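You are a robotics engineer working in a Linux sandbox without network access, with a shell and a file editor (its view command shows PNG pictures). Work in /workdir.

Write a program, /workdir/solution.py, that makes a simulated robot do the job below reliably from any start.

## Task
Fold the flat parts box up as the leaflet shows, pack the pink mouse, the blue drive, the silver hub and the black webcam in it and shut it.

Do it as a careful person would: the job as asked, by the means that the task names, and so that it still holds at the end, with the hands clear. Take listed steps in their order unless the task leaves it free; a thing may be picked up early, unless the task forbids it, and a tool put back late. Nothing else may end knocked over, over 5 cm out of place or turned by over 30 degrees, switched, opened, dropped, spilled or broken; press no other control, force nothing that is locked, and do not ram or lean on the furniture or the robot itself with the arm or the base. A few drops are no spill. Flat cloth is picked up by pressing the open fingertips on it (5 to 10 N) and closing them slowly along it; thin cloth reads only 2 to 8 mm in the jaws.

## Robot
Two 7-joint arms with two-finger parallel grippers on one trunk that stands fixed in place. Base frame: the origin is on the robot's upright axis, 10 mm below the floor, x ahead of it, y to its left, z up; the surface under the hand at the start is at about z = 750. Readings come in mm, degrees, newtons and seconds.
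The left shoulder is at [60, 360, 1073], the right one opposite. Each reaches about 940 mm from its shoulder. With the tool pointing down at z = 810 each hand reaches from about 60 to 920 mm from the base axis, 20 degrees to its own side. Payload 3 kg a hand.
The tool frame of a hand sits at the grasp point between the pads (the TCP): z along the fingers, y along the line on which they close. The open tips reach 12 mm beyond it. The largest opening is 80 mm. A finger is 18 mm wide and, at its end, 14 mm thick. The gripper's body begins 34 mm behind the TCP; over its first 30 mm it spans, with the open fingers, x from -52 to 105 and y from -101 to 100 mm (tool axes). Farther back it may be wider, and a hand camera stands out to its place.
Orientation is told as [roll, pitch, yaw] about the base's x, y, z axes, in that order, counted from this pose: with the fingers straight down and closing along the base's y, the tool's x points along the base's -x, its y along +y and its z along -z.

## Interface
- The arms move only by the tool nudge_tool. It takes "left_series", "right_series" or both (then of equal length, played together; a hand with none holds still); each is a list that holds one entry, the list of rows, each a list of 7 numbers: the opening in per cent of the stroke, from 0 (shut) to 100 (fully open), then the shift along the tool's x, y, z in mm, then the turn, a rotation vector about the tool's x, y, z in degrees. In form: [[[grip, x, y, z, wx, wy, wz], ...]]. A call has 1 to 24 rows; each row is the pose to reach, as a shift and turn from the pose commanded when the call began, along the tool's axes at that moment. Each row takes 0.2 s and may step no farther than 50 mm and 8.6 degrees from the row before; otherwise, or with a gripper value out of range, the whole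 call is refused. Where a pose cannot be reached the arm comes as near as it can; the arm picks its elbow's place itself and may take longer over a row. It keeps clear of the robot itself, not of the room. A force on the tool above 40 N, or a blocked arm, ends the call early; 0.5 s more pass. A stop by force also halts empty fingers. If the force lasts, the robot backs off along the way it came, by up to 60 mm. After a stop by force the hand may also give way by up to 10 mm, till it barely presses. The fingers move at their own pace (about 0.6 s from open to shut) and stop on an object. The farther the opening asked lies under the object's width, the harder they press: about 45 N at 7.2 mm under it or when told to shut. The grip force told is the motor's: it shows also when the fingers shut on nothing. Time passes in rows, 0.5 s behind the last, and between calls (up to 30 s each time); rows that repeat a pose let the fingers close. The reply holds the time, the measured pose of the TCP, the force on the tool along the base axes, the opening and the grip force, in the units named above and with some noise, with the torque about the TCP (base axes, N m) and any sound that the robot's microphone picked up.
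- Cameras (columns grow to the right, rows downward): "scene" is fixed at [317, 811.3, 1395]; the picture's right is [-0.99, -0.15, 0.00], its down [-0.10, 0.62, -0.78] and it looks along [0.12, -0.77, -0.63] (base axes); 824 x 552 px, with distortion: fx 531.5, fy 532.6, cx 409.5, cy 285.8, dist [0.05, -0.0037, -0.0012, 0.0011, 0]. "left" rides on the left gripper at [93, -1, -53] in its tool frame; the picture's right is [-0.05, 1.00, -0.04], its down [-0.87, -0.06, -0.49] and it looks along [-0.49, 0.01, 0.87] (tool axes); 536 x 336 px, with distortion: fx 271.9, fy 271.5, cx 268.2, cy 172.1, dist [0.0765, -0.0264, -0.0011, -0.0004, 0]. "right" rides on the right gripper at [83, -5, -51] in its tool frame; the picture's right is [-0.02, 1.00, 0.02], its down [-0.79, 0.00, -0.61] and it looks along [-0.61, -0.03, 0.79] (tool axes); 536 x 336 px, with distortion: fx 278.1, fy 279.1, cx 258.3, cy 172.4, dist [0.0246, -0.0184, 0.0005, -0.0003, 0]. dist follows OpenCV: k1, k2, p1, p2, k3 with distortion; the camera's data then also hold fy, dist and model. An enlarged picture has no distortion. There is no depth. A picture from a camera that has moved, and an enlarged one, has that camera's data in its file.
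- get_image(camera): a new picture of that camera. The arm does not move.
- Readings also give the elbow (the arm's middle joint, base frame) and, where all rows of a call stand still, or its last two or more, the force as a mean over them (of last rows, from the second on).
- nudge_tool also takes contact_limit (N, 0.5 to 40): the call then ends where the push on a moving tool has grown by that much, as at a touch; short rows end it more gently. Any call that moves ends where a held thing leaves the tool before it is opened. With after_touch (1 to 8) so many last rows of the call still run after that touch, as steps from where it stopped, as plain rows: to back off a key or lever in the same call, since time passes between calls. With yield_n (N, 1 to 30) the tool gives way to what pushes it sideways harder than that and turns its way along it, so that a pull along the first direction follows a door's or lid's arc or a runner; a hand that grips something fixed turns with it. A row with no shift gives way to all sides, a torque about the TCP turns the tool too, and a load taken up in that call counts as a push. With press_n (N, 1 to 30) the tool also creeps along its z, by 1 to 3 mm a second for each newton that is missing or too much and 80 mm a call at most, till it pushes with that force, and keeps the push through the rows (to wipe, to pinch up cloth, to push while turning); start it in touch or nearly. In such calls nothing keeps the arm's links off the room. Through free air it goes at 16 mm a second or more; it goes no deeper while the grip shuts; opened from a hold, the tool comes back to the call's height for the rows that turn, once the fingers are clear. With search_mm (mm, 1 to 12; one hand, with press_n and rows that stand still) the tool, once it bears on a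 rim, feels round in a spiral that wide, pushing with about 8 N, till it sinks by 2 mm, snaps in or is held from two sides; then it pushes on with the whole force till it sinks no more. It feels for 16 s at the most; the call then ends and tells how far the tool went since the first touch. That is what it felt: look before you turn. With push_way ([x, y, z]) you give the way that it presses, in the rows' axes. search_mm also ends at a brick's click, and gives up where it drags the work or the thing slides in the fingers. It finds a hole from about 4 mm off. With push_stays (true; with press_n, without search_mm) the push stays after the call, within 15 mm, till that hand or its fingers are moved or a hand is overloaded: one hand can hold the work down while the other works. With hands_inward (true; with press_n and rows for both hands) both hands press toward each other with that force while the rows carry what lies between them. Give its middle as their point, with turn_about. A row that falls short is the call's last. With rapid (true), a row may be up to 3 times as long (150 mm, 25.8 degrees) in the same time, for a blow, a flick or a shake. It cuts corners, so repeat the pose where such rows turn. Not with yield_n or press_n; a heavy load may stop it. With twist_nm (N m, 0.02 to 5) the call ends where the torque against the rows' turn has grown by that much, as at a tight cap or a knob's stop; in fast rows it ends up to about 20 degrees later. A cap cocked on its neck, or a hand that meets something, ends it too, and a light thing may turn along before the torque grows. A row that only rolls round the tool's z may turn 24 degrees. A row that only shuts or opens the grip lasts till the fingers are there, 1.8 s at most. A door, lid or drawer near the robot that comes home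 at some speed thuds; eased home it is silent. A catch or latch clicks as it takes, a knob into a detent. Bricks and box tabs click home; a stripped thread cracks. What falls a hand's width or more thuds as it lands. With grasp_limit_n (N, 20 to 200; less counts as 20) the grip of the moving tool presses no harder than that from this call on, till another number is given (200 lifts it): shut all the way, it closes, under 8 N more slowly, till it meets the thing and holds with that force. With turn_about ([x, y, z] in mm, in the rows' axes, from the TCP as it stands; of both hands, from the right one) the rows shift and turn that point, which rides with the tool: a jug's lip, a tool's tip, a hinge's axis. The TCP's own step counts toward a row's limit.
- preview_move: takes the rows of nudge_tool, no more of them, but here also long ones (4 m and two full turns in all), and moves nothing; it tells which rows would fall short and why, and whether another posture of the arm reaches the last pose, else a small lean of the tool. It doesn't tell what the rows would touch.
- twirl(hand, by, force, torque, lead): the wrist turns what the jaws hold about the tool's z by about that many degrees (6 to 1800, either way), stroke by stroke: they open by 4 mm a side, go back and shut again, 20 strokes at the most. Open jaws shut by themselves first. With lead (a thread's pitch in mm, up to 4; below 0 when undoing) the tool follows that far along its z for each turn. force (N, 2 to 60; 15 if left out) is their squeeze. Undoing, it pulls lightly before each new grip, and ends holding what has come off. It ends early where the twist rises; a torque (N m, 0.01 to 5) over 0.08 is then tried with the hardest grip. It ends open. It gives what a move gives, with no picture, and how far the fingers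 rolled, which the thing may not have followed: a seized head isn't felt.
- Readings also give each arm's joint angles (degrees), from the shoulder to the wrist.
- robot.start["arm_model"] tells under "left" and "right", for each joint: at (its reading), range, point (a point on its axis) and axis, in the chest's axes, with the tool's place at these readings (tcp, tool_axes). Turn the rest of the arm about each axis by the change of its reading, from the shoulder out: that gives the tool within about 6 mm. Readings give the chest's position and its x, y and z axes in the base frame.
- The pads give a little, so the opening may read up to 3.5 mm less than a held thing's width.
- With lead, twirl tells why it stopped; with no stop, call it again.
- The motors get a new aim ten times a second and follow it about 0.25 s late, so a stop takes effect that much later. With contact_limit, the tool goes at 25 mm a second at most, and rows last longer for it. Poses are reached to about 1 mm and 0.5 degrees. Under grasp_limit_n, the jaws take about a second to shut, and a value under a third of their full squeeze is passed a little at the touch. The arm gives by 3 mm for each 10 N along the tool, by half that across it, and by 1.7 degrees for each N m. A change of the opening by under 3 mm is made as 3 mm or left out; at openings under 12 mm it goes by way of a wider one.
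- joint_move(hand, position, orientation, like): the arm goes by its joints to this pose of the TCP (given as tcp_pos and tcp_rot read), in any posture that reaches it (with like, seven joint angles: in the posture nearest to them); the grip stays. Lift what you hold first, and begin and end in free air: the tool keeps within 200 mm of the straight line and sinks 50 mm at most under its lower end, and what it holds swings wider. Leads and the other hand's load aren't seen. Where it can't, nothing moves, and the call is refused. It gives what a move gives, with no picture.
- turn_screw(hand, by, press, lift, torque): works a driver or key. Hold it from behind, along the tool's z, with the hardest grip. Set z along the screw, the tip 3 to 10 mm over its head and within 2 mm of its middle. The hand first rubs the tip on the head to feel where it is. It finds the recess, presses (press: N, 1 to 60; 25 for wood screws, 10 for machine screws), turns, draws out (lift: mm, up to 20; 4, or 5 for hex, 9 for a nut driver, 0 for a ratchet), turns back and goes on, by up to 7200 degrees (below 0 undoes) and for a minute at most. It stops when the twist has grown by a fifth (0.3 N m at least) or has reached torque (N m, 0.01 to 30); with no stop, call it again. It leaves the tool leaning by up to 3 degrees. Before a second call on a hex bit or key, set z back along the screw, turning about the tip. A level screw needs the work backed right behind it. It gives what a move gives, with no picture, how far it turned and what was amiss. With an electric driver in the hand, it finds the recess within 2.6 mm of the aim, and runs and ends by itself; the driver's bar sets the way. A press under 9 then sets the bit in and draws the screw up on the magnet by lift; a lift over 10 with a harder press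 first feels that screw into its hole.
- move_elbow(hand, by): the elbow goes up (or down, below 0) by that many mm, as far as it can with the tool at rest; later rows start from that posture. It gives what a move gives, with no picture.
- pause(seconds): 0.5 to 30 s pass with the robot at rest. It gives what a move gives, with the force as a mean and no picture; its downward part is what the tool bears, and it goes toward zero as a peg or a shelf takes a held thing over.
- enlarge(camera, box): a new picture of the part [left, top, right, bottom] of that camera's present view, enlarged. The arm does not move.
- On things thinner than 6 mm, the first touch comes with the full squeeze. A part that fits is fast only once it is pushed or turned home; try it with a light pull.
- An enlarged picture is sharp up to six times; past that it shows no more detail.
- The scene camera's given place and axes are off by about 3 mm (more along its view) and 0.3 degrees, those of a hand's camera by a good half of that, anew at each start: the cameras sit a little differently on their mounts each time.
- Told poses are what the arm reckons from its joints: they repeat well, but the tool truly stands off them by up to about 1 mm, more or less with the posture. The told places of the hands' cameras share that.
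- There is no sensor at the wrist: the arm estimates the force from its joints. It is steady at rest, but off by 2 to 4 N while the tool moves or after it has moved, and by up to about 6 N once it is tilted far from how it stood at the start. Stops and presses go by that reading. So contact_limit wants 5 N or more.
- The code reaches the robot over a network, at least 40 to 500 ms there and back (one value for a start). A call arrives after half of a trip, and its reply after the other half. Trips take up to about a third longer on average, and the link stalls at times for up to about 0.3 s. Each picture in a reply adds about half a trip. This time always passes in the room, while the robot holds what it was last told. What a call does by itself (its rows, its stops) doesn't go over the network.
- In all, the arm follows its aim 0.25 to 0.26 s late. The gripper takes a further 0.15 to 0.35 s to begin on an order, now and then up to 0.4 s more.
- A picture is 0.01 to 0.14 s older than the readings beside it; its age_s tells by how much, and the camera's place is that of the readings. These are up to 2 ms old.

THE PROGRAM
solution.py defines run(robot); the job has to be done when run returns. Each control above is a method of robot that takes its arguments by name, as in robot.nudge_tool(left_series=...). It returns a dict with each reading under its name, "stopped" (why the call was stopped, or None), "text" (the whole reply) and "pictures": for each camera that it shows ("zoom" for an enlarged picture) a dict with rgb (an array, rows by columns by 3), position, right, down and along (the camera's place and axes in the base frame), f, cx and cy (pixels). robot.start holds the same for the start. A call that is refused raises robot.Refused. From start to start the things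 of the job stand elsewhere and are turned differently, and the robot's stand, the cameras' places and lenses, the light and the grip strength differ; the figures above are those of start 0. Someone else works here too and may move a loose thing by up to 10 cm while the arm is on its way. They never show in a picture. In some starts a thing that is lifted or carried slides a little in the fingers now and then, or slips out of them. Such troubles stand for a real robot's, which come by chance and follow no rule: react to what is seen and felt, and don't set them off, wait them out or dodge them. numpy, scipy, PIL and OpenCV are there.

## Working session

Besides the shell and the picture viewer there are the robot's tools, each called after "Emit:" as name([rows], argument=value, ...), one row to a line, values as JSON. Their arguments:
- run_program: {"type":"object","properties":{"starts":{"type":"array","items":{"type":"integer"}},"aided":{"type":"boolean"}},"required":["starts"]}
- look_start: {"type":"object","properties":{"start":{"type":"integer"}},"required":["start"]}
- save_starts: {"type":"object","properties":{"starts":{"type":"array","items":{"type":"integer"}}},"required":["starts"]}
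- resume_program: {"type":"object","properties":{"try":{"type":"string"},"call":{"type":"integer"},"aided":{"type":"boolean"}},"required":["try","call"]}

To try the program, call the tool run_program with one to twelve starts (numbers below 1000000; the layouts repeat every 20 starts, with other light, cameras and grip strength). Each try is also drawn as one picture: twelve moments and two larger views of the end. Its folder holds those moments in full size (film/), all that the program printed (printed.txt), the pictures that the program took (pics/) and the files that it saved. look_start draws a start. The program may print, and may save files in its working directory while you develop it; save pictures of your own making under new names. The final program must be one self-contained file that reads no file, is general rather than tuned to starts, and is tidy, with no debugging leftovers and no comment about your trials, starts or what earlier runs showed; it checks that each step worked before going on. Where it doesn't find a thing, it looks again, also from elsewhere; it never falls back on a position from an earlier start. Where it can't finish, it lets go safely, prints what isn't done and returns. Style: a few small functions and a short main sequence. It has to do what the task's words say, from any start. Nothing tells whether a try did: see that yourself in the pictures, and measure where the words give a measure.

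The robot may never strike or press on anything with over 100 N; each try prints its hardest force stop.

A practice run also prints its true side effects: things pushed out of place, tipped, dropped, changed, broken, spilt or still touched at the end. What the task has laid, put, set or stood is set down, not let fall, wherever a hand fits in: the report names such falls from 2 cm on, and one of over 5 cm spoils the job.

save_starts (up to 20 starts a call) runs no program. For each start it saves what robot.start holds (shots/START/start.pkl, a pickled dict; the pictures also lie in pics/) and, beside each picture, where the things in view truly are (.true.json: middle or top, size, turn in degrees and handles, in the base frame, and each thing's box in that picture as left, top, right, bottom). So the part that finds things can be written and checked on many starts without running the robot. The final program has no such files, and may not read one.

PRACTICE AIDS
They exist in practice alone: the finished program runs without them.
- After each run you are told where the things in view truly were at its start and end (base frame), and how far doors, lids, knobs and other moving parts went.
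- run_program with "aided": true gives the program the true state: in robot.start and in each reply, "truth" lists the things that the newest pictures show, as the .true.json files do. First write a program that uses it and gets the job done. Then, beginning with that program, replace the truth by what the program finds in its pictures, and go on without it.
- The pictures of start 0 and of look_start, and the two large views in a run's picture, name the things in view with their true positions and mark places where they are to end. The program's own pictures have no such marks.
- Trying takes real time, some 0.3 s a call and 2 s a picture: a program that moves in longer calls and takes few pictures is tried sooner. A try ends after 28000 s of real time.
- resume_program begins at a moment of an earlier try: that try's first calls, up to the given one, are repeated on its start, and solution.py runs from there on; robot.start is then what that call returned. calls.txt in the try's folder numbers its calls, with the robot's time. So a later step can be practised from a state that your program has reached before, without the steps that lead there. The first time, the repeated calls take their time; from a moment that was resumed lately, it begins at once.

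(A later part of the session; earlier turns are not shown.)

```bash
cd /workdir && wc -l src/*.py && cat src/30_arm.py src/40_plan.py
```

```text
  132 src/10_geometry.py
   81 src/20_blank.py
  178 src/30_arm.py
  218 src/40_plan.py
  211 src/45_sight.py
   70 src/46_things.py
  171 src/50_look.py
  332 src/62_tray.py
   77 src/64_lid.py
  135 src/70_pack.py
   81 src/80_shut.py
   49 src/90_job.py
 1735 total
# ---------------------------------------------------------------- the arms

HAND_BOXES = [((-22, -101, -60), (22, 101, -34)), ((-32, -101, -140), (32, 101, -60)),
              ((-52, -40, -80), (-20, 40, -40)), ((20, -12, -95), (80, 12, -55))]
FULL_GRIP = 200
FINGER_BOXES = [((-9, 0, -7), (9, FINGER, TIP)), ((-10, 4, -16), (10, 20, -7)),
                ((-11, 8, -34), (11, 26, -16))]


class Arm:
    """One arm: a model of its links, and the calls that move it. Poses are in the box frame."""

    def __init__(self, cell, name):
        start = cell.robot.start
        self.cell, self.robot, self.name = cell, cell.robot, name
        self.model = {key: np.array(value) for key, value in start["arm_model"][name].items()}
        self.chest = vec(*start["chest position"])
        self.shoulder = self.chest + self.model["point"][0]
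        self.sign = self.model["axis"][0][2]
        self.commanded = hand = cell.box.place(self.measured())
        self.camera = (start["pictures"][name]["position"] - hand.p) @ hand.R
        self.mount = np.zeros(7)  # the camera's error: shift, turn, and pixels lost at an edge
        self.white = None         # the table's colour in that camera

    @property
    def aim(self):
        return self.cell.box.relative(self.commanded)

    @aim.setter
    def aim(self, pose):
        self.commanded = self.cell.box.place(pose)

    def read(self, key):
        return np.array(self.cell.reply[f"{self.name}_{key}"], float)

    def measured(self):
        R = Rotation.from_euler("xyz", self.read("tcp_rot"), degrees=True).as_matrix() @ TOOL_DOWN
        return self.cell.box.relative(Pose(self.read("tcp_pos"), R, float(self.read("finger_gap"))))

    def force(self):
        return self.read("contact_force") @ self.cell.box.R

    def joints(self):
        return self.read("joint angles")

    def links(self, q):
        """Joint points, joint axes, tool place and tool axes for rows of joint angles."""
        R, shift, points, axes = np.tile(np.eye(3), (len(q), 1, 1)), self.chest, [], []
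        model = self.model
        for axis, point, angle in zip(model["axis"], model["point"], (q - model["at"]).T):
            points.append(R @ point + shift)
            axes.append(R @ axis)
            R = R @ turn(axis, angle)
            shift = points[-1] - R @ point
        return np.array(points), np.array(axes), R @ model["tcp"] + shift, R @ model["tool_axes"].T

    def solve(self, poses, swivel=0.0):
        """Joint angles for the poses, and the degrees to spare before a joint's limit."""
        p, R, _ = map(np.array, zip(*map(self.cell.box.place, poses)))
        q = np.tile(vec(0, 15, 0, 120, 0, 50, 0), (len(p), 1))
        bearing = azimuth(p - 200 * R[:, :, 2] - self.shoulder)
        q[:, 0], q[:, 2] = self.sign * bearing - 0.8 * swivel, swivel
        q[:, 6] = self.sign * (bearing - azimuth(R[:, :, 0]) + 180)
        liked = q.copy()
        for pull in [0.6] * 9 + [0] * 3:
            points, axes, at, now = self.links(q)
            error = np.hstack([(p - at) / 300, np.cross(now, R, axis=1).sum(2) / 2])[..., None]
            J = np.dstack([np.cross(axes, at - points) / 300, axes]).transpose(1, 2, 0)
            Jt = J.transpose(0, 2, 1)
            step = np.radians((liked - q) * (0, 0, pull, 0, pull, 0, 0))[..., None]
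            step = (step + Jt @ np.linalg.solve(J @ Jt + 1e-4 * np.eye(6), error - J @ step))[..., 0]
            q += np.degrees(step / np.maximum(1, 2 * np.abs(step).max(1, keepdims=True)))
        q[:, 6] = (q[:, 6] + 225) % 360 - 225
        low, high = self.model["range"].T
        low = np.maximum(low, (-180, -180, -180, 35, -180, -180, -360))  # the elbow stays bent
        spare = np.minimum(q - low, high - q).min(1)
        return q, np.where(norm(error[..., 0]) < 0.003, spare, -90)

    def balls(self, q):
        """The arm as balls (centres, radii): first its foot, last its hand."""
        (_, shoulder, _, elbow, wrist, _, flange), axes, p, R = self.links(np.atleast_2d(q))
        x, y, z = R.transpose(2, 0, 1)
        upper, fore, inward = self.sign * axes[[2, 4, 5]]
        balls = [(shoulder - UP * d, r) for d, r in ((290, 90), (200, 68), (120, 64))]
        balls += [(shoulder + axes[1] * d, 62) for d in (-60, 60)]
        balls += [(shoulder + upper * d, 60) for d in (130, 235)]
        balls += [(elbow + axes[3] * d, 58) for d in (-55, 55)]
        balls += [(wrist - fore * d + inward * s, r) for d, s, r in (
            (295, 0, 58), (220, 0, 58), (175, 45, 45), (130, 72, 35), (90, 82, 35), (50, 88, 36),
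            (0, 82, 50), (0, 35, 50), (0, -5, 50))]
        balls += [(flange - z * d, 48) for d in (145, 107, 71, 35)]
        balls += [(p - z * d + y * s, r) for d, r in ((120, 30), (88, 34), (58, 27))
                  for s in (-77, -38, 0, 38, 77)]
        balls += [(p - z * 62 - x * 28 + y * s, 27) for s in (-25, 25)]
        balls += [(p - z * 140 - y * 62 * self.sign, 28), (p + R @ (self.camera - (3, 0, 8)), 26)]
        return np.stack([ball[0] for ball in balls], 1), vec(*[ball[1] for ball in balls])

    def clearance(self, pose, q, card, things):
        """How far the hand and the forearm stay from points on the card and on things,
        and the fingers from the latter."""
        points = np.vstack([card, things, UP * 1e4])
        local = (points - pose.p) @ pose.R
        boxes = HAND_BOXES + [(self.camera - (22, 18, 26), self.camera + (15, 18, 10))]
        gaps = [box_distance(local, *box).min() for box in boxes]
        local[:, 1] = np.abs(local[:, 1]) - pose.gap / 2
        gaps += [box_distance(local[len(card):], *box).min() for box in FINGER_BOXES]
        centres, radii = self.balls(q)
        return min(*gaps, (cdist(self.cell.box.to_base(points), centres[0]) - radii)[:, :22].min())

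    def jump(self, pose, q):
        """Go to the pose by the joints."""
        p, R, _ = self.cell.box.place(pose)
        angles = Rotation.from_matrix(R @ TOOL_DOWN).as_euler("xyz", degrees=True)
        try:
            self.cell.reply = self.robot.joint_move(hand=self.name, position=p.tolist(),
                                                    orientation=angles.tolist(), like=q.tolist())
        except self.robot.Refused as refusal:
            raise Trouble(f"the {self.name} arm finds no way: {refusal}") from None
        self.aim = pose._replace(gap=self.aim.gap)
        self.check()

    def move(self, *poses, step=30, settle=0, loaded=False, **options):
        """Go through the poses in straight lines, at most step mm a row. Card that gives way in
        the fingers stops the robot as a lost load does; if it is still there, the move goes on."""
        path = [self.aim]
        for pose in poses:
            last = path[-1]
            swing = Rotation.from_matrix(last.R.T @ pose.R).as_rotvec(degrees=True)
            count = int(max(norm(pose.p - last.p) / step, norm(swing) / 6)) + 1
            path += [Pose(last.p + (pose.p - last.p) * t, last.R @ turn(swing, t), pose.gap)
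                     for t in np.arange(1, count + 1) / count]
        path = path[1:] + path[-1:] * settle
        while path:
            part, path, (p, R, _) = path[:24], path[24:], self.aim
            rows = vec(*[(np.clip(100 * pose.gap / OPEN, 0, 100), *(pose.p - p) @ R,
                          *Rotation.from_matrix(R.T @ pose.R).as_rotvec(degrees=True)) for pose in part])
            self.cell.reply = self.robot.nudge_tool(**{f"{self.name}_series": [rows.tolist()]}, **options)
            self.aim = part[-1]
            gave_way = re.search(r"row (\d+).*left the tool", self.cell.reply["stopped"] or "")
            if gave_way and not loaded and self.measured().gap > 1:
                self.sync()
                path = part[int(gave_way[1]) - 1:] + path
            else:
                self.check()

    def check(self):
        reply = self.cell.reply
        if reply["stopped"] or "out of reach" in reply["text"]:
            self.sync()
            raise Trouble(f"the {self.name} arm {reply['stopped'] or 'does not reach'}")

    def sync(self):
        """Take the measured pose as the commanded one; right after a stop and in free air."""
        self.aim = self.measured()._replace(gap=self.aim.gap)

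    def grip(self, gap, **options):
        self.move(self.aim._replace(gap=gap), settle=1, **options)

    def lower(self, height, step):
        """Lower the fingertips to that height, or till something is felt."""
        with suppress(Trouble):
            self.move(shifted(self.aim, UP * (height - tip_of(self.aim)[2])), step=step, contact_limit=7)

    def press(self, way, force, *poses, **options):
        """Push that way with that force while going through the poses."""
        self.move(*poses, press_n=force, push_way=(way @ self.aim.R).tolist(), **options)

    def drag(self, shift):
        """Press on what lies under the fingertips and slide it by that shift."""
        self.press(-UP, 10, settle=6)
        self.press(-UP, 10, shifted(self.aim, shift), step=3)

    def back_off(self, *shifts, step=20):
        """Leave a contact by these shifts, one after the other."""
        self.move(*[shifted(self.aim, by) for by in np.cumsum(shifts, 0)], step=step)
        self.sync()


# ---------------------------------------------------------------- keeping clear

LEAFLET_HALF, LEAFLET_HEIGHT, LEAFLET_SLOPE = 210.0, 265.0, 62.0
ARM_MARGIN, LEAFLET_MARGIN, AMPLE = 22.0, 6.0, 20.0
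VIEW_HEIGHT = 230.0
SWIVELS = vec(0, -30, 30, -55, 55)

# A way to do something: poses to go through, the card's edges at each of them (or at all of
# them), and what else tells this way from the others.
Way = namedtuple("Way", "arm poses card how", defaults=(None, None))


class NoRoom(Trouble):
    """None of the ways can be gone; held is the other hand's pose if that has to stay."""

    def __init__(self, ways, held):
        super().__init__("no hand finds room")
        self.ways, self.held = ways, held

    def cured_at(self, cell, box):
        """Whether one of the ways could be gone if the box stood there."""
        real, cell.box = cell.box, box
        staying = self.held and cell.other(self.ways[0].arm).solve([self.held])[0]
        cured = any(rate(cell, way, staying, box.to_local(thing_points(cell)))[0] > -8 for way in self.ways)
        cell.box = real
        return cured


class Cell:
    """The two arms and what is known about the table."""

    def __init__(self, robot):
        self.robot, self.reply = robot, robot.start
        self.box = Frame((0, 0, 745))             # the plain table frame until the box is found
        self.angles = dict.fromkeys(PANELS, 0.0)  # how far each panel is folded
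        self.leaflet = Frame((1e4, 0, 0))         # the middle of its foot, with x pointing into it
        self.things = {}                          # frames of the loose things
        self.table = None                         # on its near edge, with x pointing into it
        self.work = None                          # what the box was last placed for
        self.arms = self.left, self.right = Arm(self, "left"), Arm(self, "right")

    def other(self, arm):
        return self.right if arm is self.left else self.left


def leaflet_distance(cell, points):
    x, y, z = np.moveaxis(cell.leaflet.to_local(points), -1, 0)
    cos, sin, _ = heading(LEAFLET_SLOPE)
    face = np.maximum.reduce([z * cos - x * sin, z - LEAFLET_HEIGHT, -x])
    beside = np.abs(y) - LEAFLET_HALF
    return np.where(beside > 0, np.hypot(np.maximum(face, 0), beside), face)


def room(cell, arm, q, others):
    """For rows of joint angles, the mm to spare from the leaflet, the table, the arm's own
    foot and the other arm in those postures."""
    (centres, radii), (theirs, their_radii) = arm.balls(q), cell.other(arm).balls(others)
    apart = np.min([(cdist(centres.reshape(-1, 3), balls) - their_radii).min(1) for balls in theirs], 0)
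    spare = [leaflet_distance(cell, centres) - radii - LEAFLET_MARGIN,
             2 * (centres[:, 3:22, 2] - radii[3:22] - cell.box.origin[2]),
             apart.reshape(len(centres), -1) - radii - ARM_MARGIN]
    spare += [norm(centres[:, 15:] - centres[:, [k]]) - radii[15:] - radii[k] - 10 for k in range(5)]
    return np.min([part.min(1) for part in spare], 0)


def roomy(cell, arm, pose, swivel):
    """The pose or, where it is too tight for a move by the joints, one beside it."""
    shifts = square_grid(80, 40).reshape(-1, 3)
    q, spare = arm.solve([shifted(pose, by) for by in shifts], swivel)
    spare = np.minimum(room(cell, arm, q, cell.other(arm).joints()), 10 * spare)
    return shifted(pose, shifts[np.argmax(spare.clip(max=AMPLE) - norm(shifts) / 40)])


def travel(cell, arm, pose, swivel=0.0):
    """Take the hand through free air to the pose: by the joints, and in tight places straight."""
    if room(cell, arm, arm.joints(), cell.other(arm).joints()) < AMPLE:
        arm.move(roomy(cell, arm, arm.aim, arm.joints()[2]))
    swing_to(cell, arm, roomy(cell, arm, pose, swivel), swivel)
    if norm(arm.aim.p - pose.p) > 1:
        arm.move(pose._replace(gap=arm.aim.gap), settle=1)


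def swing_to(cell, arm, pose, swivel):
    """Go to the pose by the joints, by a detour if the direct way is tight."""
    start, end = arm.joints(), arm.solve([pose], swivel)[0][0]
    lowest = cell.box.origin[2] + min(arm.aim.p[2], pose.p[2]) - 12

    def spare_along(a, b):
        t = np.linspace(0, 1, 13)[:, None, None]
        path = (a * (1 - t) + b * t).reshape(-1, 7)
        return np.minimum(room(cell, arm, path, cell.other(arm).joints()),
                          2 * (arm.links(path)[2][:, 2] - lowest)).reshape(13, -1)

    direct = spare_along(start, end)
    enough = min(direct[0, 0], direct[-1, 0], AMPLE) - 3
    if direct.min() < enough:
        detours = [Pose(p + vec(dx, -arm.sign * dy, dz) @ cell.box.R, cell.box.R.T @ R, pose.gap)
                   for p, R in product((arm.aim.p, pose.p), arm.links(np.linspace(start, end, 5))[3])
                   for dx, dy, dz in product((-80, 0, 80), (0, 70, 160), (20, 110))]
        via, spare = arm.solve(detours)
        spare = np.min([spare_along(start, via).min(0), spare_along(via, end).min(0), 3 * spare], 0)
        best = np.argmax(np.minimum(spare, enough) - (norm(via - start) + norm(via - end)) / 200)
        if max(spare[best], direct.min()) < min(enough, -8):
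            raise Trouble(f"the {arm.name} arm has no clear way")
        if spare[best] > direct.min():
            arm.jump(detours[best], via[best])
    arm.jump(pose, end)


def safe_height(cell):
    """The height at which the fingertips pass over the card and see it well."""
    return standing_edges(cell.angles)[:, 2].max(initial=70) + 40


def rise(cell, arm, height=None):
    """Lift the fingertips straight up to a safe height."""
    missing = (height or safe_height(cell)) - tip_of(arm.measured())[2]
    if missing > 3:
        arm.back_off(UP * missing)


def let_go(cell, arm):
    """Open the fingers if something may be between them, and lift them."""
    if arm.aim.gap < 13:
        arm.grip(max(44, arm.measured().gap + 8))
    while arm.read("grip_force") > 2 and arm.aim.gap < OPEN:
        arm.grip(min(arm.aim.gap + 12, OPEN))
    rise(cell, arm)


def withdraw(cell):
    """Open and lift both hands, whatever they were doing."""
    for arm in cell.arms[::-1]:
        with suppress(Trouble):
            let_go(cell, arm)


def overhead(cell, arm, x, y, height):
    """The pose over a place in the base frame, with the camera looking away from the robot."""
    return tips(cell.box.to_local((x, y, cell.box.origin[2] + height)), tool(180 - cell.box.yaw),
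                arm.aim.gap)


def parking(cell, arm):
    return overhead(cell, arm, 440, -arm.sign * 520, 280)


def stand_by(cell, arm):
    """Take the arm to its own side, out of the other one's way."""
    if norm(parking(cell, arm).p - arm.aim.p) > 30:
        rise(cell, arm)
        travel(cell, arm, parking(cell, arm))


def hovering(cell, pose):
    return shifted(pose, UP * max(0, safe_height(cell) - tip_of(pose)[2]))


def upright(pose, height=0):
    """The pose with the fingers straight down over the same point, at least that high."""
    x, y, z = tip_of(pose)
    return tips(vec(x, y, max(z, height)), tool(azimuth(pose.R[:, 0])), pose.gap)


def rate(cell, way, staying, things, helper=()):
    """How well the arm goes that way (-inf: not at all), with the best swivel of its elbow and
    the pose to begin from. Staying tells the other arm's joints, unless that one makes room."""
    arm, other, above, alone = way.arm, cell.other(way.arm), hovering(cell, way.poses[0]), staying is None
    others = other.solve([parking(cell, other)])[0] if alone else staying
    path = [upright(above, VIEW_HEIGHT), upright(above)] * alone + [above, *way.poses]
    q, spare = arm.solve(path * len(SWIVELS), np.repeat(SWIVELS, len(path)))
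    spare = np.minimum(room(cell, arm, q, others), 3 * (spare - 2)).reshape(len(SWIVELS), -1).min(1)
    q = q.reshape(len(SWIVELS), -1, 7)
    spare = np.minimum(spare.clip(max=AMPLE), 85 - np.abs(np.diff(q, axis=1)).max((1, 2)))
    cards = way.card or [standing_edges(cell.angles)]
    for k in np.flatnonzero(spare > -8):
        spare[k] = min(spare[k], 4 * min(map(arm.clearance, way.poses, q[k, -len(way.poses):],
                                             cycle(cards), cycle([things]))))
    scores = np.where(spare > -8, spare - np.abs(SWIVELS) / 12, -np.inf)
    if helper:
        theirs, _ = other.solve([hovering(cell, helper[0]), *helper])
        scores += np.minimum(room(cell, arm, q[:, -len(way.poses)], theirs[0]),
                             room(cell, arm, q[:, -1], theirs[1:])).clip(max=5)
    return scores.max(), SWIVELS[np.argmax(scores)], path[0]


def reach(cell, ways, alone=True, touching=None, helper=()):
    """Choose one of the ways, of equal ones the first, and take its hand over its first pose.
    Unless the other hand is needed where it is, that one makes room. Helper tells poses that
    the other hand is to take while this one stays at the way's end."""
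    things = cell.box.to_local(thing_points(cell, but=touching))
    if touching:
        walls = (standing_edges(cell.angles) + square_grid(4, 8)[:, :, None]).reshape(-1, 3)
        things = np.vstack([things, walls, walls * (1, 1, 0.25)])
    other = cell.other(ways[0].arm)
    held, staying = (None, None) if alone else (other.measured(), other.joints())
    scores, swivels, begins = zip(*[rate(cell, way, staying, things, helper) for way in ways])
    for k in np.argsort(np.linspace(0, 8, len(ways)) - scores)[:np.isfinite(scores).sum()]:
        if alone:
            stand_by(cell, cell.other(ways[k].arm))
        rise(cell, ways[k].arm)
        with suppress(Trouble):
            travel(cell, ways[k].arm, begins[k], swivels[k])
            return ways[k]
    raise NoRoom(ways, held)


def descend(cell, arm, pose):
    """Come down to the pose from over it, with the fingers set before, feeling for what is in the way."""
    arm.move(hovering(cell, pose))
    arm.grip(pose.gap)
    arm.move(shifted(pose, UP * max(25, WALL + 10 - tip_of(pose)[2])), step=20)
    with suppress(Trouble):
        arm.move(pose, step=8, contact_limit=12)
    if norm(arm.aim.p - pose.p) > 4:
        raise Trouble(f"something is in the {arm.name} hand's way")
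```

```bash
cd /workdir && cat src/90_job.py src/50_look.py src/64_lid.py && dev/lg 126 152 464 510
```

```text
# ---------------------------------------------------------------- the job

FOLDING = [
    (raise_left_side,), (place_box, "tray"), (raise_right_side,),
    (flatten_side, "right side"), (flatten_side, "left side"),
    *[(fold_ear, f"{corner} ear") for corner in ("left back", "left front", "right front", "right back")],
    (raise_front_wall,), (roll_front_wall,), (press_front_wall,),
    (place_box, "lid"), (raise_back_wall,), *[(bend_panel, name) for name in BENDS],
    (fold_wing, "right wing"), (fold_wing, "left wing"),
]
STEPS = [(survey,), *FOLDING, *[(pack, name) for name in THINGS], (shut,)]


def described(step, *arguments):
    return ": ".join([step.__name__.replace("_", " "), *arguments])


def clear_way(cell, trouble):
    """Undo what may hinder the folding: things that were moved, and a box that stands too tight."""
    with suppress(Trouble):
        put_back(cell)
        if cell.work and isinstance(trouble, NoRoom):
            place_box(cell, cell.work, trouble)
    withdraw(cell)


def attempt(cell, step, *arguments, tries=5):
    """Do the step; where it goes wrong, take the hands off, clear the way and begin it again."""
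    for remaining in reversed(range(tries)):
        try:
            return step(cell, *arguments)
        except Trouble as trouble:
            print(f"{described(step, *arguments)} failed: {trouble}")
            withdraw(cell)
            if not remaining:
                raise
            if (step, *arguments) in FOLDING:
                clear_way(cell, trouble)


def run(robot):
    cell = Cell(robot)
    for done, step in enumerate(STEPS):
        try:
            attempt(cell, *step)
        except Trouble:
            print("Not done:", "; ".join(described(*left) for left in STEPS[done:]))
            return
    print("The box is folded, packed and shut.")
# ---------------------------------------------------------------- looking

LOOKOUTS = [(350, -200), (350, 200), (560, -150), (560, 200), (400, -20), (420, -380)]
LOOKOUT_HEIGHT = 330
LEAFLET_DRAWINGS = [  # its brown drawings, as (along the foot, up the slope)
    [(156, 45), (104, 89), (44, 60), (98, 17)], [(-75, 80), (-128, 80), (-128, 17), (-75, 17)],
    [(-106, 135), (-147, 170), (-198, 147), (-157, 114)]]


def lookouts(cell):
    """Pictures of the table from one place after another."""
    for x, y in LOOKOUTS:
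        arm = cell.left if y > 0 else cell.right
        reach(cell, [Way(arm, [overhead(cell, arm, x, y, LOOKOUT_HEIGHT)])])
        yield View(arm)


def find_outlines(name, views, outlines, guess, swing):
    """Look for the outlines in more and more of the views."""
    seen = [next(views)]
    for view in views:
        seen.append(view)
        frame, share = locate(seen, outlines, guess, 260, swing)
        if share > 0.5:
            return frame
    raise Trouble(f"the {name} is nowhere to be seen")


def find_box(cell, views):
    guess = Frame((540, 150, cell.box.origin[2]))
    cell.box = find_outlines("box", views, faces(cell.angles), guess, 90)


def find_leaflet(cell, views):
    cos, sin, _ = heading(LEAFLET_SLOPE)
    drawings = [vec(*[(up * cos, y, up * sin) for y, up in corners]) for corners in LEAFLET_DRAWINGS]
    cell.leaflet = find_outlines("leaflet", views, drawings, Frame((780, 100, cell.box.origin[2])), 40)


def sighting(cell, name, view, around, reach):
    """Where the view shows the thing, or None. Its other side only counts near its last place."""
    kind = THINGS[name]
    frame = spot(view, kind.looks, around, reach)
    if not frame and kind.other_side and name in cell.things:
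        frame = spot(view, kind.other_side, cell.things[name].origin, 70)
    return frame if frame and leaflet_distance(cell, frame.origin + UP * 20) > 0 else None


def find_thing(cell, name, views):
    """Look for the thing till two views agree on its place; failing that, the first one counts."""
    found = []
    for view in views:
        if frame := sighting(cell, name, view, vec(580, 0, cell.box.origin[2]), 420):
            agreeing = [earlier for earlier in found if earlier.distance(frame, 0) < 20]
            found = agreeing or found + [frame]
            if agreeing:
                break
    if not found:
        raise Trouble(f"the {name} is nowhere to be seen")
    cell.things[name] = found[0]


def track(cell, name, views):
    """Find the thing again in the views; failing that, from elsewhere. Tells whether they show it."""
    last = cell.things[name]
    for view in views:
        if frame := sighting(cell, name, view, last.origin, 120):
            cell.things[name] = Frame(frame.origin, last.yaw + half_turns_off(frame.yaw - last.yaw))
            return True
    find_thing(cell, name, lookouts(cell))
    return False


def find_table_edge(cell, views):
    """The line on the robot's side of the box that has table on one side and not on the other."""
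    def tints(view, points):
        return np.dstack([view.sample(np.where(view.seen, part, np.nan), points, np.nan)
                          for part in view.tint]) / (0.25, 0.06, 0.06)

    def scores(yaw):
        lines = middles[:, None] + np.outer(np.arange(-450, 450, 8), heading(yaw + 90))
        for view in views:
            inner, outer = (np.mean([tints(view, lines + side * by * heading(yaw)) for by in (4, 8)], 0)
                            for side in (1, -1))
            telling = (norm(inner) < 1.3) & (outer[..., 1:].sum(2) < 4)
            yield np.where(telling, np.clip(norm(inner - outer) - 0.4, 0, 0.6), 0).sum(1)

    middles = cell.box.origin - np.outer(np.arange(80, cell.box.origin[0] - 230, 4), X)
    yaws = np.arange(-24, 25)
    k, n = np.unravel_index(np.argmax([sum(scores(yaw)) for yaw in yaws]), (len(yaws), len(middles)))
    cell.table = Frame(middles[n], yaws[k])


def feel_table(cell):
    """Find the table's height by touching the blank."""
    arm, (near,), *_ = reach(cell, [Way(cell.left, [tips(UP * 24, tool(camera), 40)])
                                    for camera in (90, 180)])
    arm.move(near, step=20)
    arm.lower(-14, step=1.7)
    arm.press(-UP, 9, settle=15)
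    if arm.force()[2] < 5:
        raise Trouble("the table is not to be felt")
    cell.box = cell.box.moved(0, 0, 0, tip_of(arm.measured())[2] - CARD)


def views_of_blank(cell):
    for arm, middle, cameras in ((cell.left, (0, 60, 230), (0, 90, 180, -90)),
                                 (cell.right, (0, -20, 230), (180, -90, 0))):
        for camera in cameras:
            with suppress(Trouble):
                reach(cell, [Way(arm, [tips(middle + back * heading(camera), tool(camera), OPEN)])
                             for back in (80, 0)])
                yield View(arm)


def survey(cell):
    """Find the blank, the leaflet and the things."""
    for arm in cell.arms:
        rise(cell, arm, LOOKOUT_HEIGHT)
    views = iter(tee(lookouts(cell), 5 + len(THINGS)))
    find_box(cell, next(views))
    find_leaflet(cell, next(views))
    feel_table(cell)
    find_box(cell, next(views))
    find_leaflet(cell, next(views))
    around = [*islice(next(views), 2), *views_of_blank(cell)]
    calibrate(cell, around)
    find_table_edge(cell, around)
    for name in THINGS:
        find_thing(cell, name, next(views))


def views_over(cell, way):
    """Pictures from high over the way's first pose, where the hand is, and from nearer to it."""
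    high = View(way.arm)
    way.arm.move(upright(hovering(cell, way.poses[0])), settle=1)
    return [View(way.arm), high]


def look(cell, views, *loose):
    """Find the box again in the views, with its crease angles; failing that, from elsewhere.
    Tells whether it is about where it was expected."""
    expected = cell.box
    frame, angles, share = match_box(views, expected, cell.angles, loose)
    if share < 0.55:
        find_box(cell, lookouts(cell))
        return False
    cell.box, cell.angles = frame, angles
    return expected.distance(frame, 150) < 20


def approach(cell, ways, *loose, helper=()):
    """Like reach, with a look at the box from over the first pose."""
    for _ in range(4):
        way = reach(cell, ways, helper=helper)
        if look(cell, views_over(cell, way), *loose):
            return way
    raise Trouble("the box is not where it seemed")


def confirm(cell, arm, name, least):
    """See that the panel stays folded by at least that angle."""
    panel = PANELS[name]
    middle = folded(name, cell.angles).mean(0) * (1, 1, 0) + UP * safe_height(cell)
    ways = [Way(hand, [tips(middle + back * heading(camera), tool(camera), OPEN)])
            for back, hand, camera in product((0, 60), (arm, cell.other(arm)), panel.outward + vec(90, -90))]
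    approach(cell, ways, name)
    if cell.angles[name] < least:
        raise Trouble(f"the {name} springs back")


# ---------------------------------------------------------------- the lid's wings and flap

LID_SLOPE = 55.0  # of the lid while its panels are gripped
# Where a panel is gripped, how far it is bent, and the lid's slope by then.
BENDS = {"right wing": ((123, 247), 88, 38), "left wing": ((-123, 247), 88, 38),
         "flap": ((0, 299), 116, 2)}


def ways_to_bend(cell, name):
    """Ways to lift the lid by that panel, grip the panel by its faces and turn it about its crease."""
    def holding(toward, camera, slope, angle, gap, short=0):
        flat = tool(toward + camera, 90, toward)
        R = panel_frame(name, {"back wall": max(slope, LID_SLOPE - angle), name: angle}).R @ flat
        point = vec(*spot, CARD / 2) + short * heading(toward)
        return tips(panel_frame(name, {"back wall": slope, name: angle}).to_base(point), R, gap)

    spot, bend, last_slope = BENDS[name]
    rest = cell.angles["back wall"]
    stages = [(rest, 0, 70, 35), *np.linspace((rest, 0, 70), (LID_SLOPE, 0, 12), 4),
              *np.linspace((LID_SLOPE, 0, 0), (last_slope, bend, 0), 9), (last_slope, 70, 0)]
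    cards = [standing_edges({**cell.angles, "back wall": slope, name: angle}) for slope, angle, *_ in stages]
    return [Way(cell.left, [holding(90 - slant * np.sign(spot[0]), camera, *stage) for stage in stages], cards)
            for slant, camera in product((30, 21), (90, -90))]


def bend_panel(cell, name):
    """The right hand holds the tray while the left one bends a panel of the lid."""
    grips = [Way(cell.right, [over_wall(0, camera, -78, 24, 0, 0)]) for camera in (0, 180)]
    take_hold(cell, approach(cell, grips, "back wall"), "front wall")
    arm, poses, *_ = reach(cell, ways_to_bend(cell, name), alone=False)
    descend(cell, arm, poses[0])
    arm.move(*poses[1:5], step=12)
    grip_card(arm, name)
    arm.move(*poses[5:], step=12)
    arm.grip(50)
    arm.back_off(-30 * arm.aim.R[:, 2])
    _, bend, last_slope = BENDS[name]
    cell.angles.update({name: sprung(bend), "back wall": min(cell.angles["back wall"], last_slope + 8)})
    withdraw(cell)
    confirm(cell, arm, name, sprung(bend) - 15)


def pinching(name, camera, gap, roll=None, height=1):
    """The pose with one fingertip, the anchor, on the lid and the other one at the wing. The hand
    rolls about the anchor as it shuts."""
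    outward, roll = PANELS[name].outward, roll or np.interp(gap, (22, 56), (26, 3))
    cos, sin, _ = heading(roll) * (FINGER + gap / 2)
    return tips(vec((47 + cos) * sign_of(name), 215, height + sin), tool(camera, -roll, outward), gap)


def anchored(arm, name, poses, force, rows):
    """Go through the poses, a few at a time, with the anchor pressed down. The box frame is eased
    sideways so that the table's friction takes a share of the pinch."""
    for first in range(0, len(poses), rows):
        arm.press(-UP, force, *poses[first:first + rows], push_stays=True, grasp_limit_n=20)
        box, excess = arm.cell.box, arm.force() * (1, 1, 0) - sign_of(name) * X * force / 5
        arm.cell.box = Frame(box.to_base(excess / 12), box.yaw)


def fold_wing(cell, name):
    """Pinch the bent wing nearly onto the lid: it springs back to square."""
    card = [standing_edges({**cell.angles, name: 0, "back wall": 0})]
    arm, _, _, camera = approach(cell, [Way(cell.left, [pinching(name, camera, gap) for gap in (68, 22)], card, camera)
                                        for camera in (90, -90)], name)
    poses = [pinching(name, camera, gap) for gap in np.arange(68, 5, -3.1)]
    poses += [pinching(name, camera, poses[-1].gap, roll) for roll in (22, 18)]
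    descend(cell, arm, shifted(poses[0], 8 * UP))
    arm.move(poses[0], step=3)
    anchored(arm, name, poses[:1] * 5, 14, 5)
    arm.aim = poses[0]
    anchored(arm, name, poses[1:], 16, 2)
    anchored(arm, name, [pinching(name, camera, gap, 26) for gap in range(10, 58, 4)], 12, 4)
    arm.back_off(20 * UP, step=6)
    cell.angles[name] = 90
    confirm(cell, arm, name, 82)


#464 LOOK True {'lw': 42} 
===== bend_panel f
#465 stand_by l 9,157,280 ln0 F-0,-1,-0 g79.9:0N  
#466 reach r -0,-118,230 ln0 F-2,0,-3 g43.6:0N  
#467 reach r -0,-78,230 ln0 F-1,-0,-1 g43.6:0N  
   way 0 of 2
#469 views_ove r -0,-78,162 ln0 F-3,0,-1 g0.0:32N  
#470 LOOK True {'bw': 32} box-1,+1,+0.1
#471 descend r 0,-78,164 ln0 F-3,0,-2 g35.0:0N  box-1,+1,+0.1
#472 descend r 0,-78,164 ln0 F-3,0,-2 g35.0:0N  box-1,+1,+0.1
#473 descend r -0,-78,55 ln0 F-1,1,-2 g35.0:0N  box-1,+1,+0.1
#474 descend r -0,-78,24 ln0 F-0,-0,-1 g35.0:0N  box-1,+1,+0.1
#475 take_hold r -0,-78,24 ln0 F-0,-0,-1 g9.6:7N  box-2,+0,+0.1
#476 take_hold r -0,-78,24 ln0 F-0,-1,-0 g9.6:42N  box-2,+0,+0.1
#477 grip_card r -0,-78,25 ln0 F-1,-0,-1 g9.6:42N  box-2,+0,+0.1
#478 reach l 0,297,164 ln35 F1,-1,2 g79.9:0N  box-2,+1,+0.1
   way 0 of 4
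#479 descend l -0,297,164 ln35 F1,-1,2 g70.0:0N  box-2,+0,+0.1
#480 descend l -0,297,164 ln35 F1,-0,2 g70.0:0N  box-2,+0,+0.1
#481 descend l -0,297,159 ln35 F0,-1,2 g70.0:0N  box-2,+0,+0.1
#482 descend l -0,297,134 ln35 F-1,-0,2 g70.0:0N  box-2,+0,+0.1
#483 bend_pane l 0,206,179 ln35 F-1,0,1 g11.9:0N  box-2,+0,+0.1 l=2
#484 grip_card l 0,206,180 ln35 F-1,1,2 g2.6:42N  box-2,+0,+0.1
#485 bend_pane l -0,282,27 ln7 F0,2,1 g2.3:42N  box-2,+0,+0.1 f=82 iw=94 l=-2 wt=86
#486 bend_pane l 0,285,27 ln18 F1,1,2 g2.3:43N  box-2,-1,+0.1 f=71
#487 bend_pane l -0,285,27 ln18 F1,-1,1 g50.2:0N  box-2,+0,+0.1 f=56
#488 bend_pane l -1,295,56 ln18 F1,-1,2 g50.2:0N  box-2,+0,+0.1
#489 let_go r -0,-78,25 ln0 F-1,0,-3 g43.6:0N  box-2,+0,+0.1
#490 rise r 1,-78,110 ln0 F0,0,-2 g43.6:0N  box-2,+0,+0.1
#491 rise l -1,295,111 ln18 F1,1,1 g50.2:0N  box-2,+0,+0.1
RETRY bend panel: flap failed: the right arm finds no way: it found no way there; nothing moved
#493 stand_by l 7,160,280 ln0 F1,-1,-0 g50.2:0N  box-2,+0,+0.1 bw=7
#494 reach r -44,-564,330 ln0 F-2,-1,-1 g43.6:0N  box-2,+0,+0.1
   way 0 of 1
#496 stand_by r 63,-879,280 ln0 F-0,-1,-2 g43.6:0N  box-2,+0,+0.1
#497 reach l -66,-164,330 ln0 F-0,1,0 g50.2:0N  box-2,+0,+0.1
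   way 0 of 1
#499 stand_by l 7,160,280 ln0 F-0,-2,-0 g50.2:0N  box-2,+0,+0.1
#500 reach r -0,-118,230 ln0 F-1,1,-2 g43.6:0N  box-2,+0,+0.1
#501 reach r -0,-78,230 ln0 F-0,1,-1 g43.6:0N  box-2,+0,+0.1
   way 0 of 2
#503 views_ove r -0,-78,110 ln0 F-1,-1,-1 g0.0:31N  box-2,+0,+0.1
#504 LOOK True {'bw': 7} box-3,+1,-0.0
#505 descend r -1,-78,111 ln0 F-1,-1,-1 g35.0:0N  box-3,+1,-0.0
#506 descend r -1,-78,110 ln0 F-1,-1,-1 g35.0:0N  box-3,+1,-0.0
#507 descend r 0,-78,56 ln0 F-1,0,-2 g35.0:0N  box-3,+1,-0.0
#508 descend r -0,-79,24 ln0 F-0,1,-1 g35.0:0N  box-3,+1,-0.0
#509 take_hold r -0,-78,24 ln0 F-0,1,-1 g9.6:7N  box-3,+0,-0.0
#510 take_hold r -0,-78,24 ln0 F-0,1,-1 g9.6:42N  box-2,+0,-0.0
```

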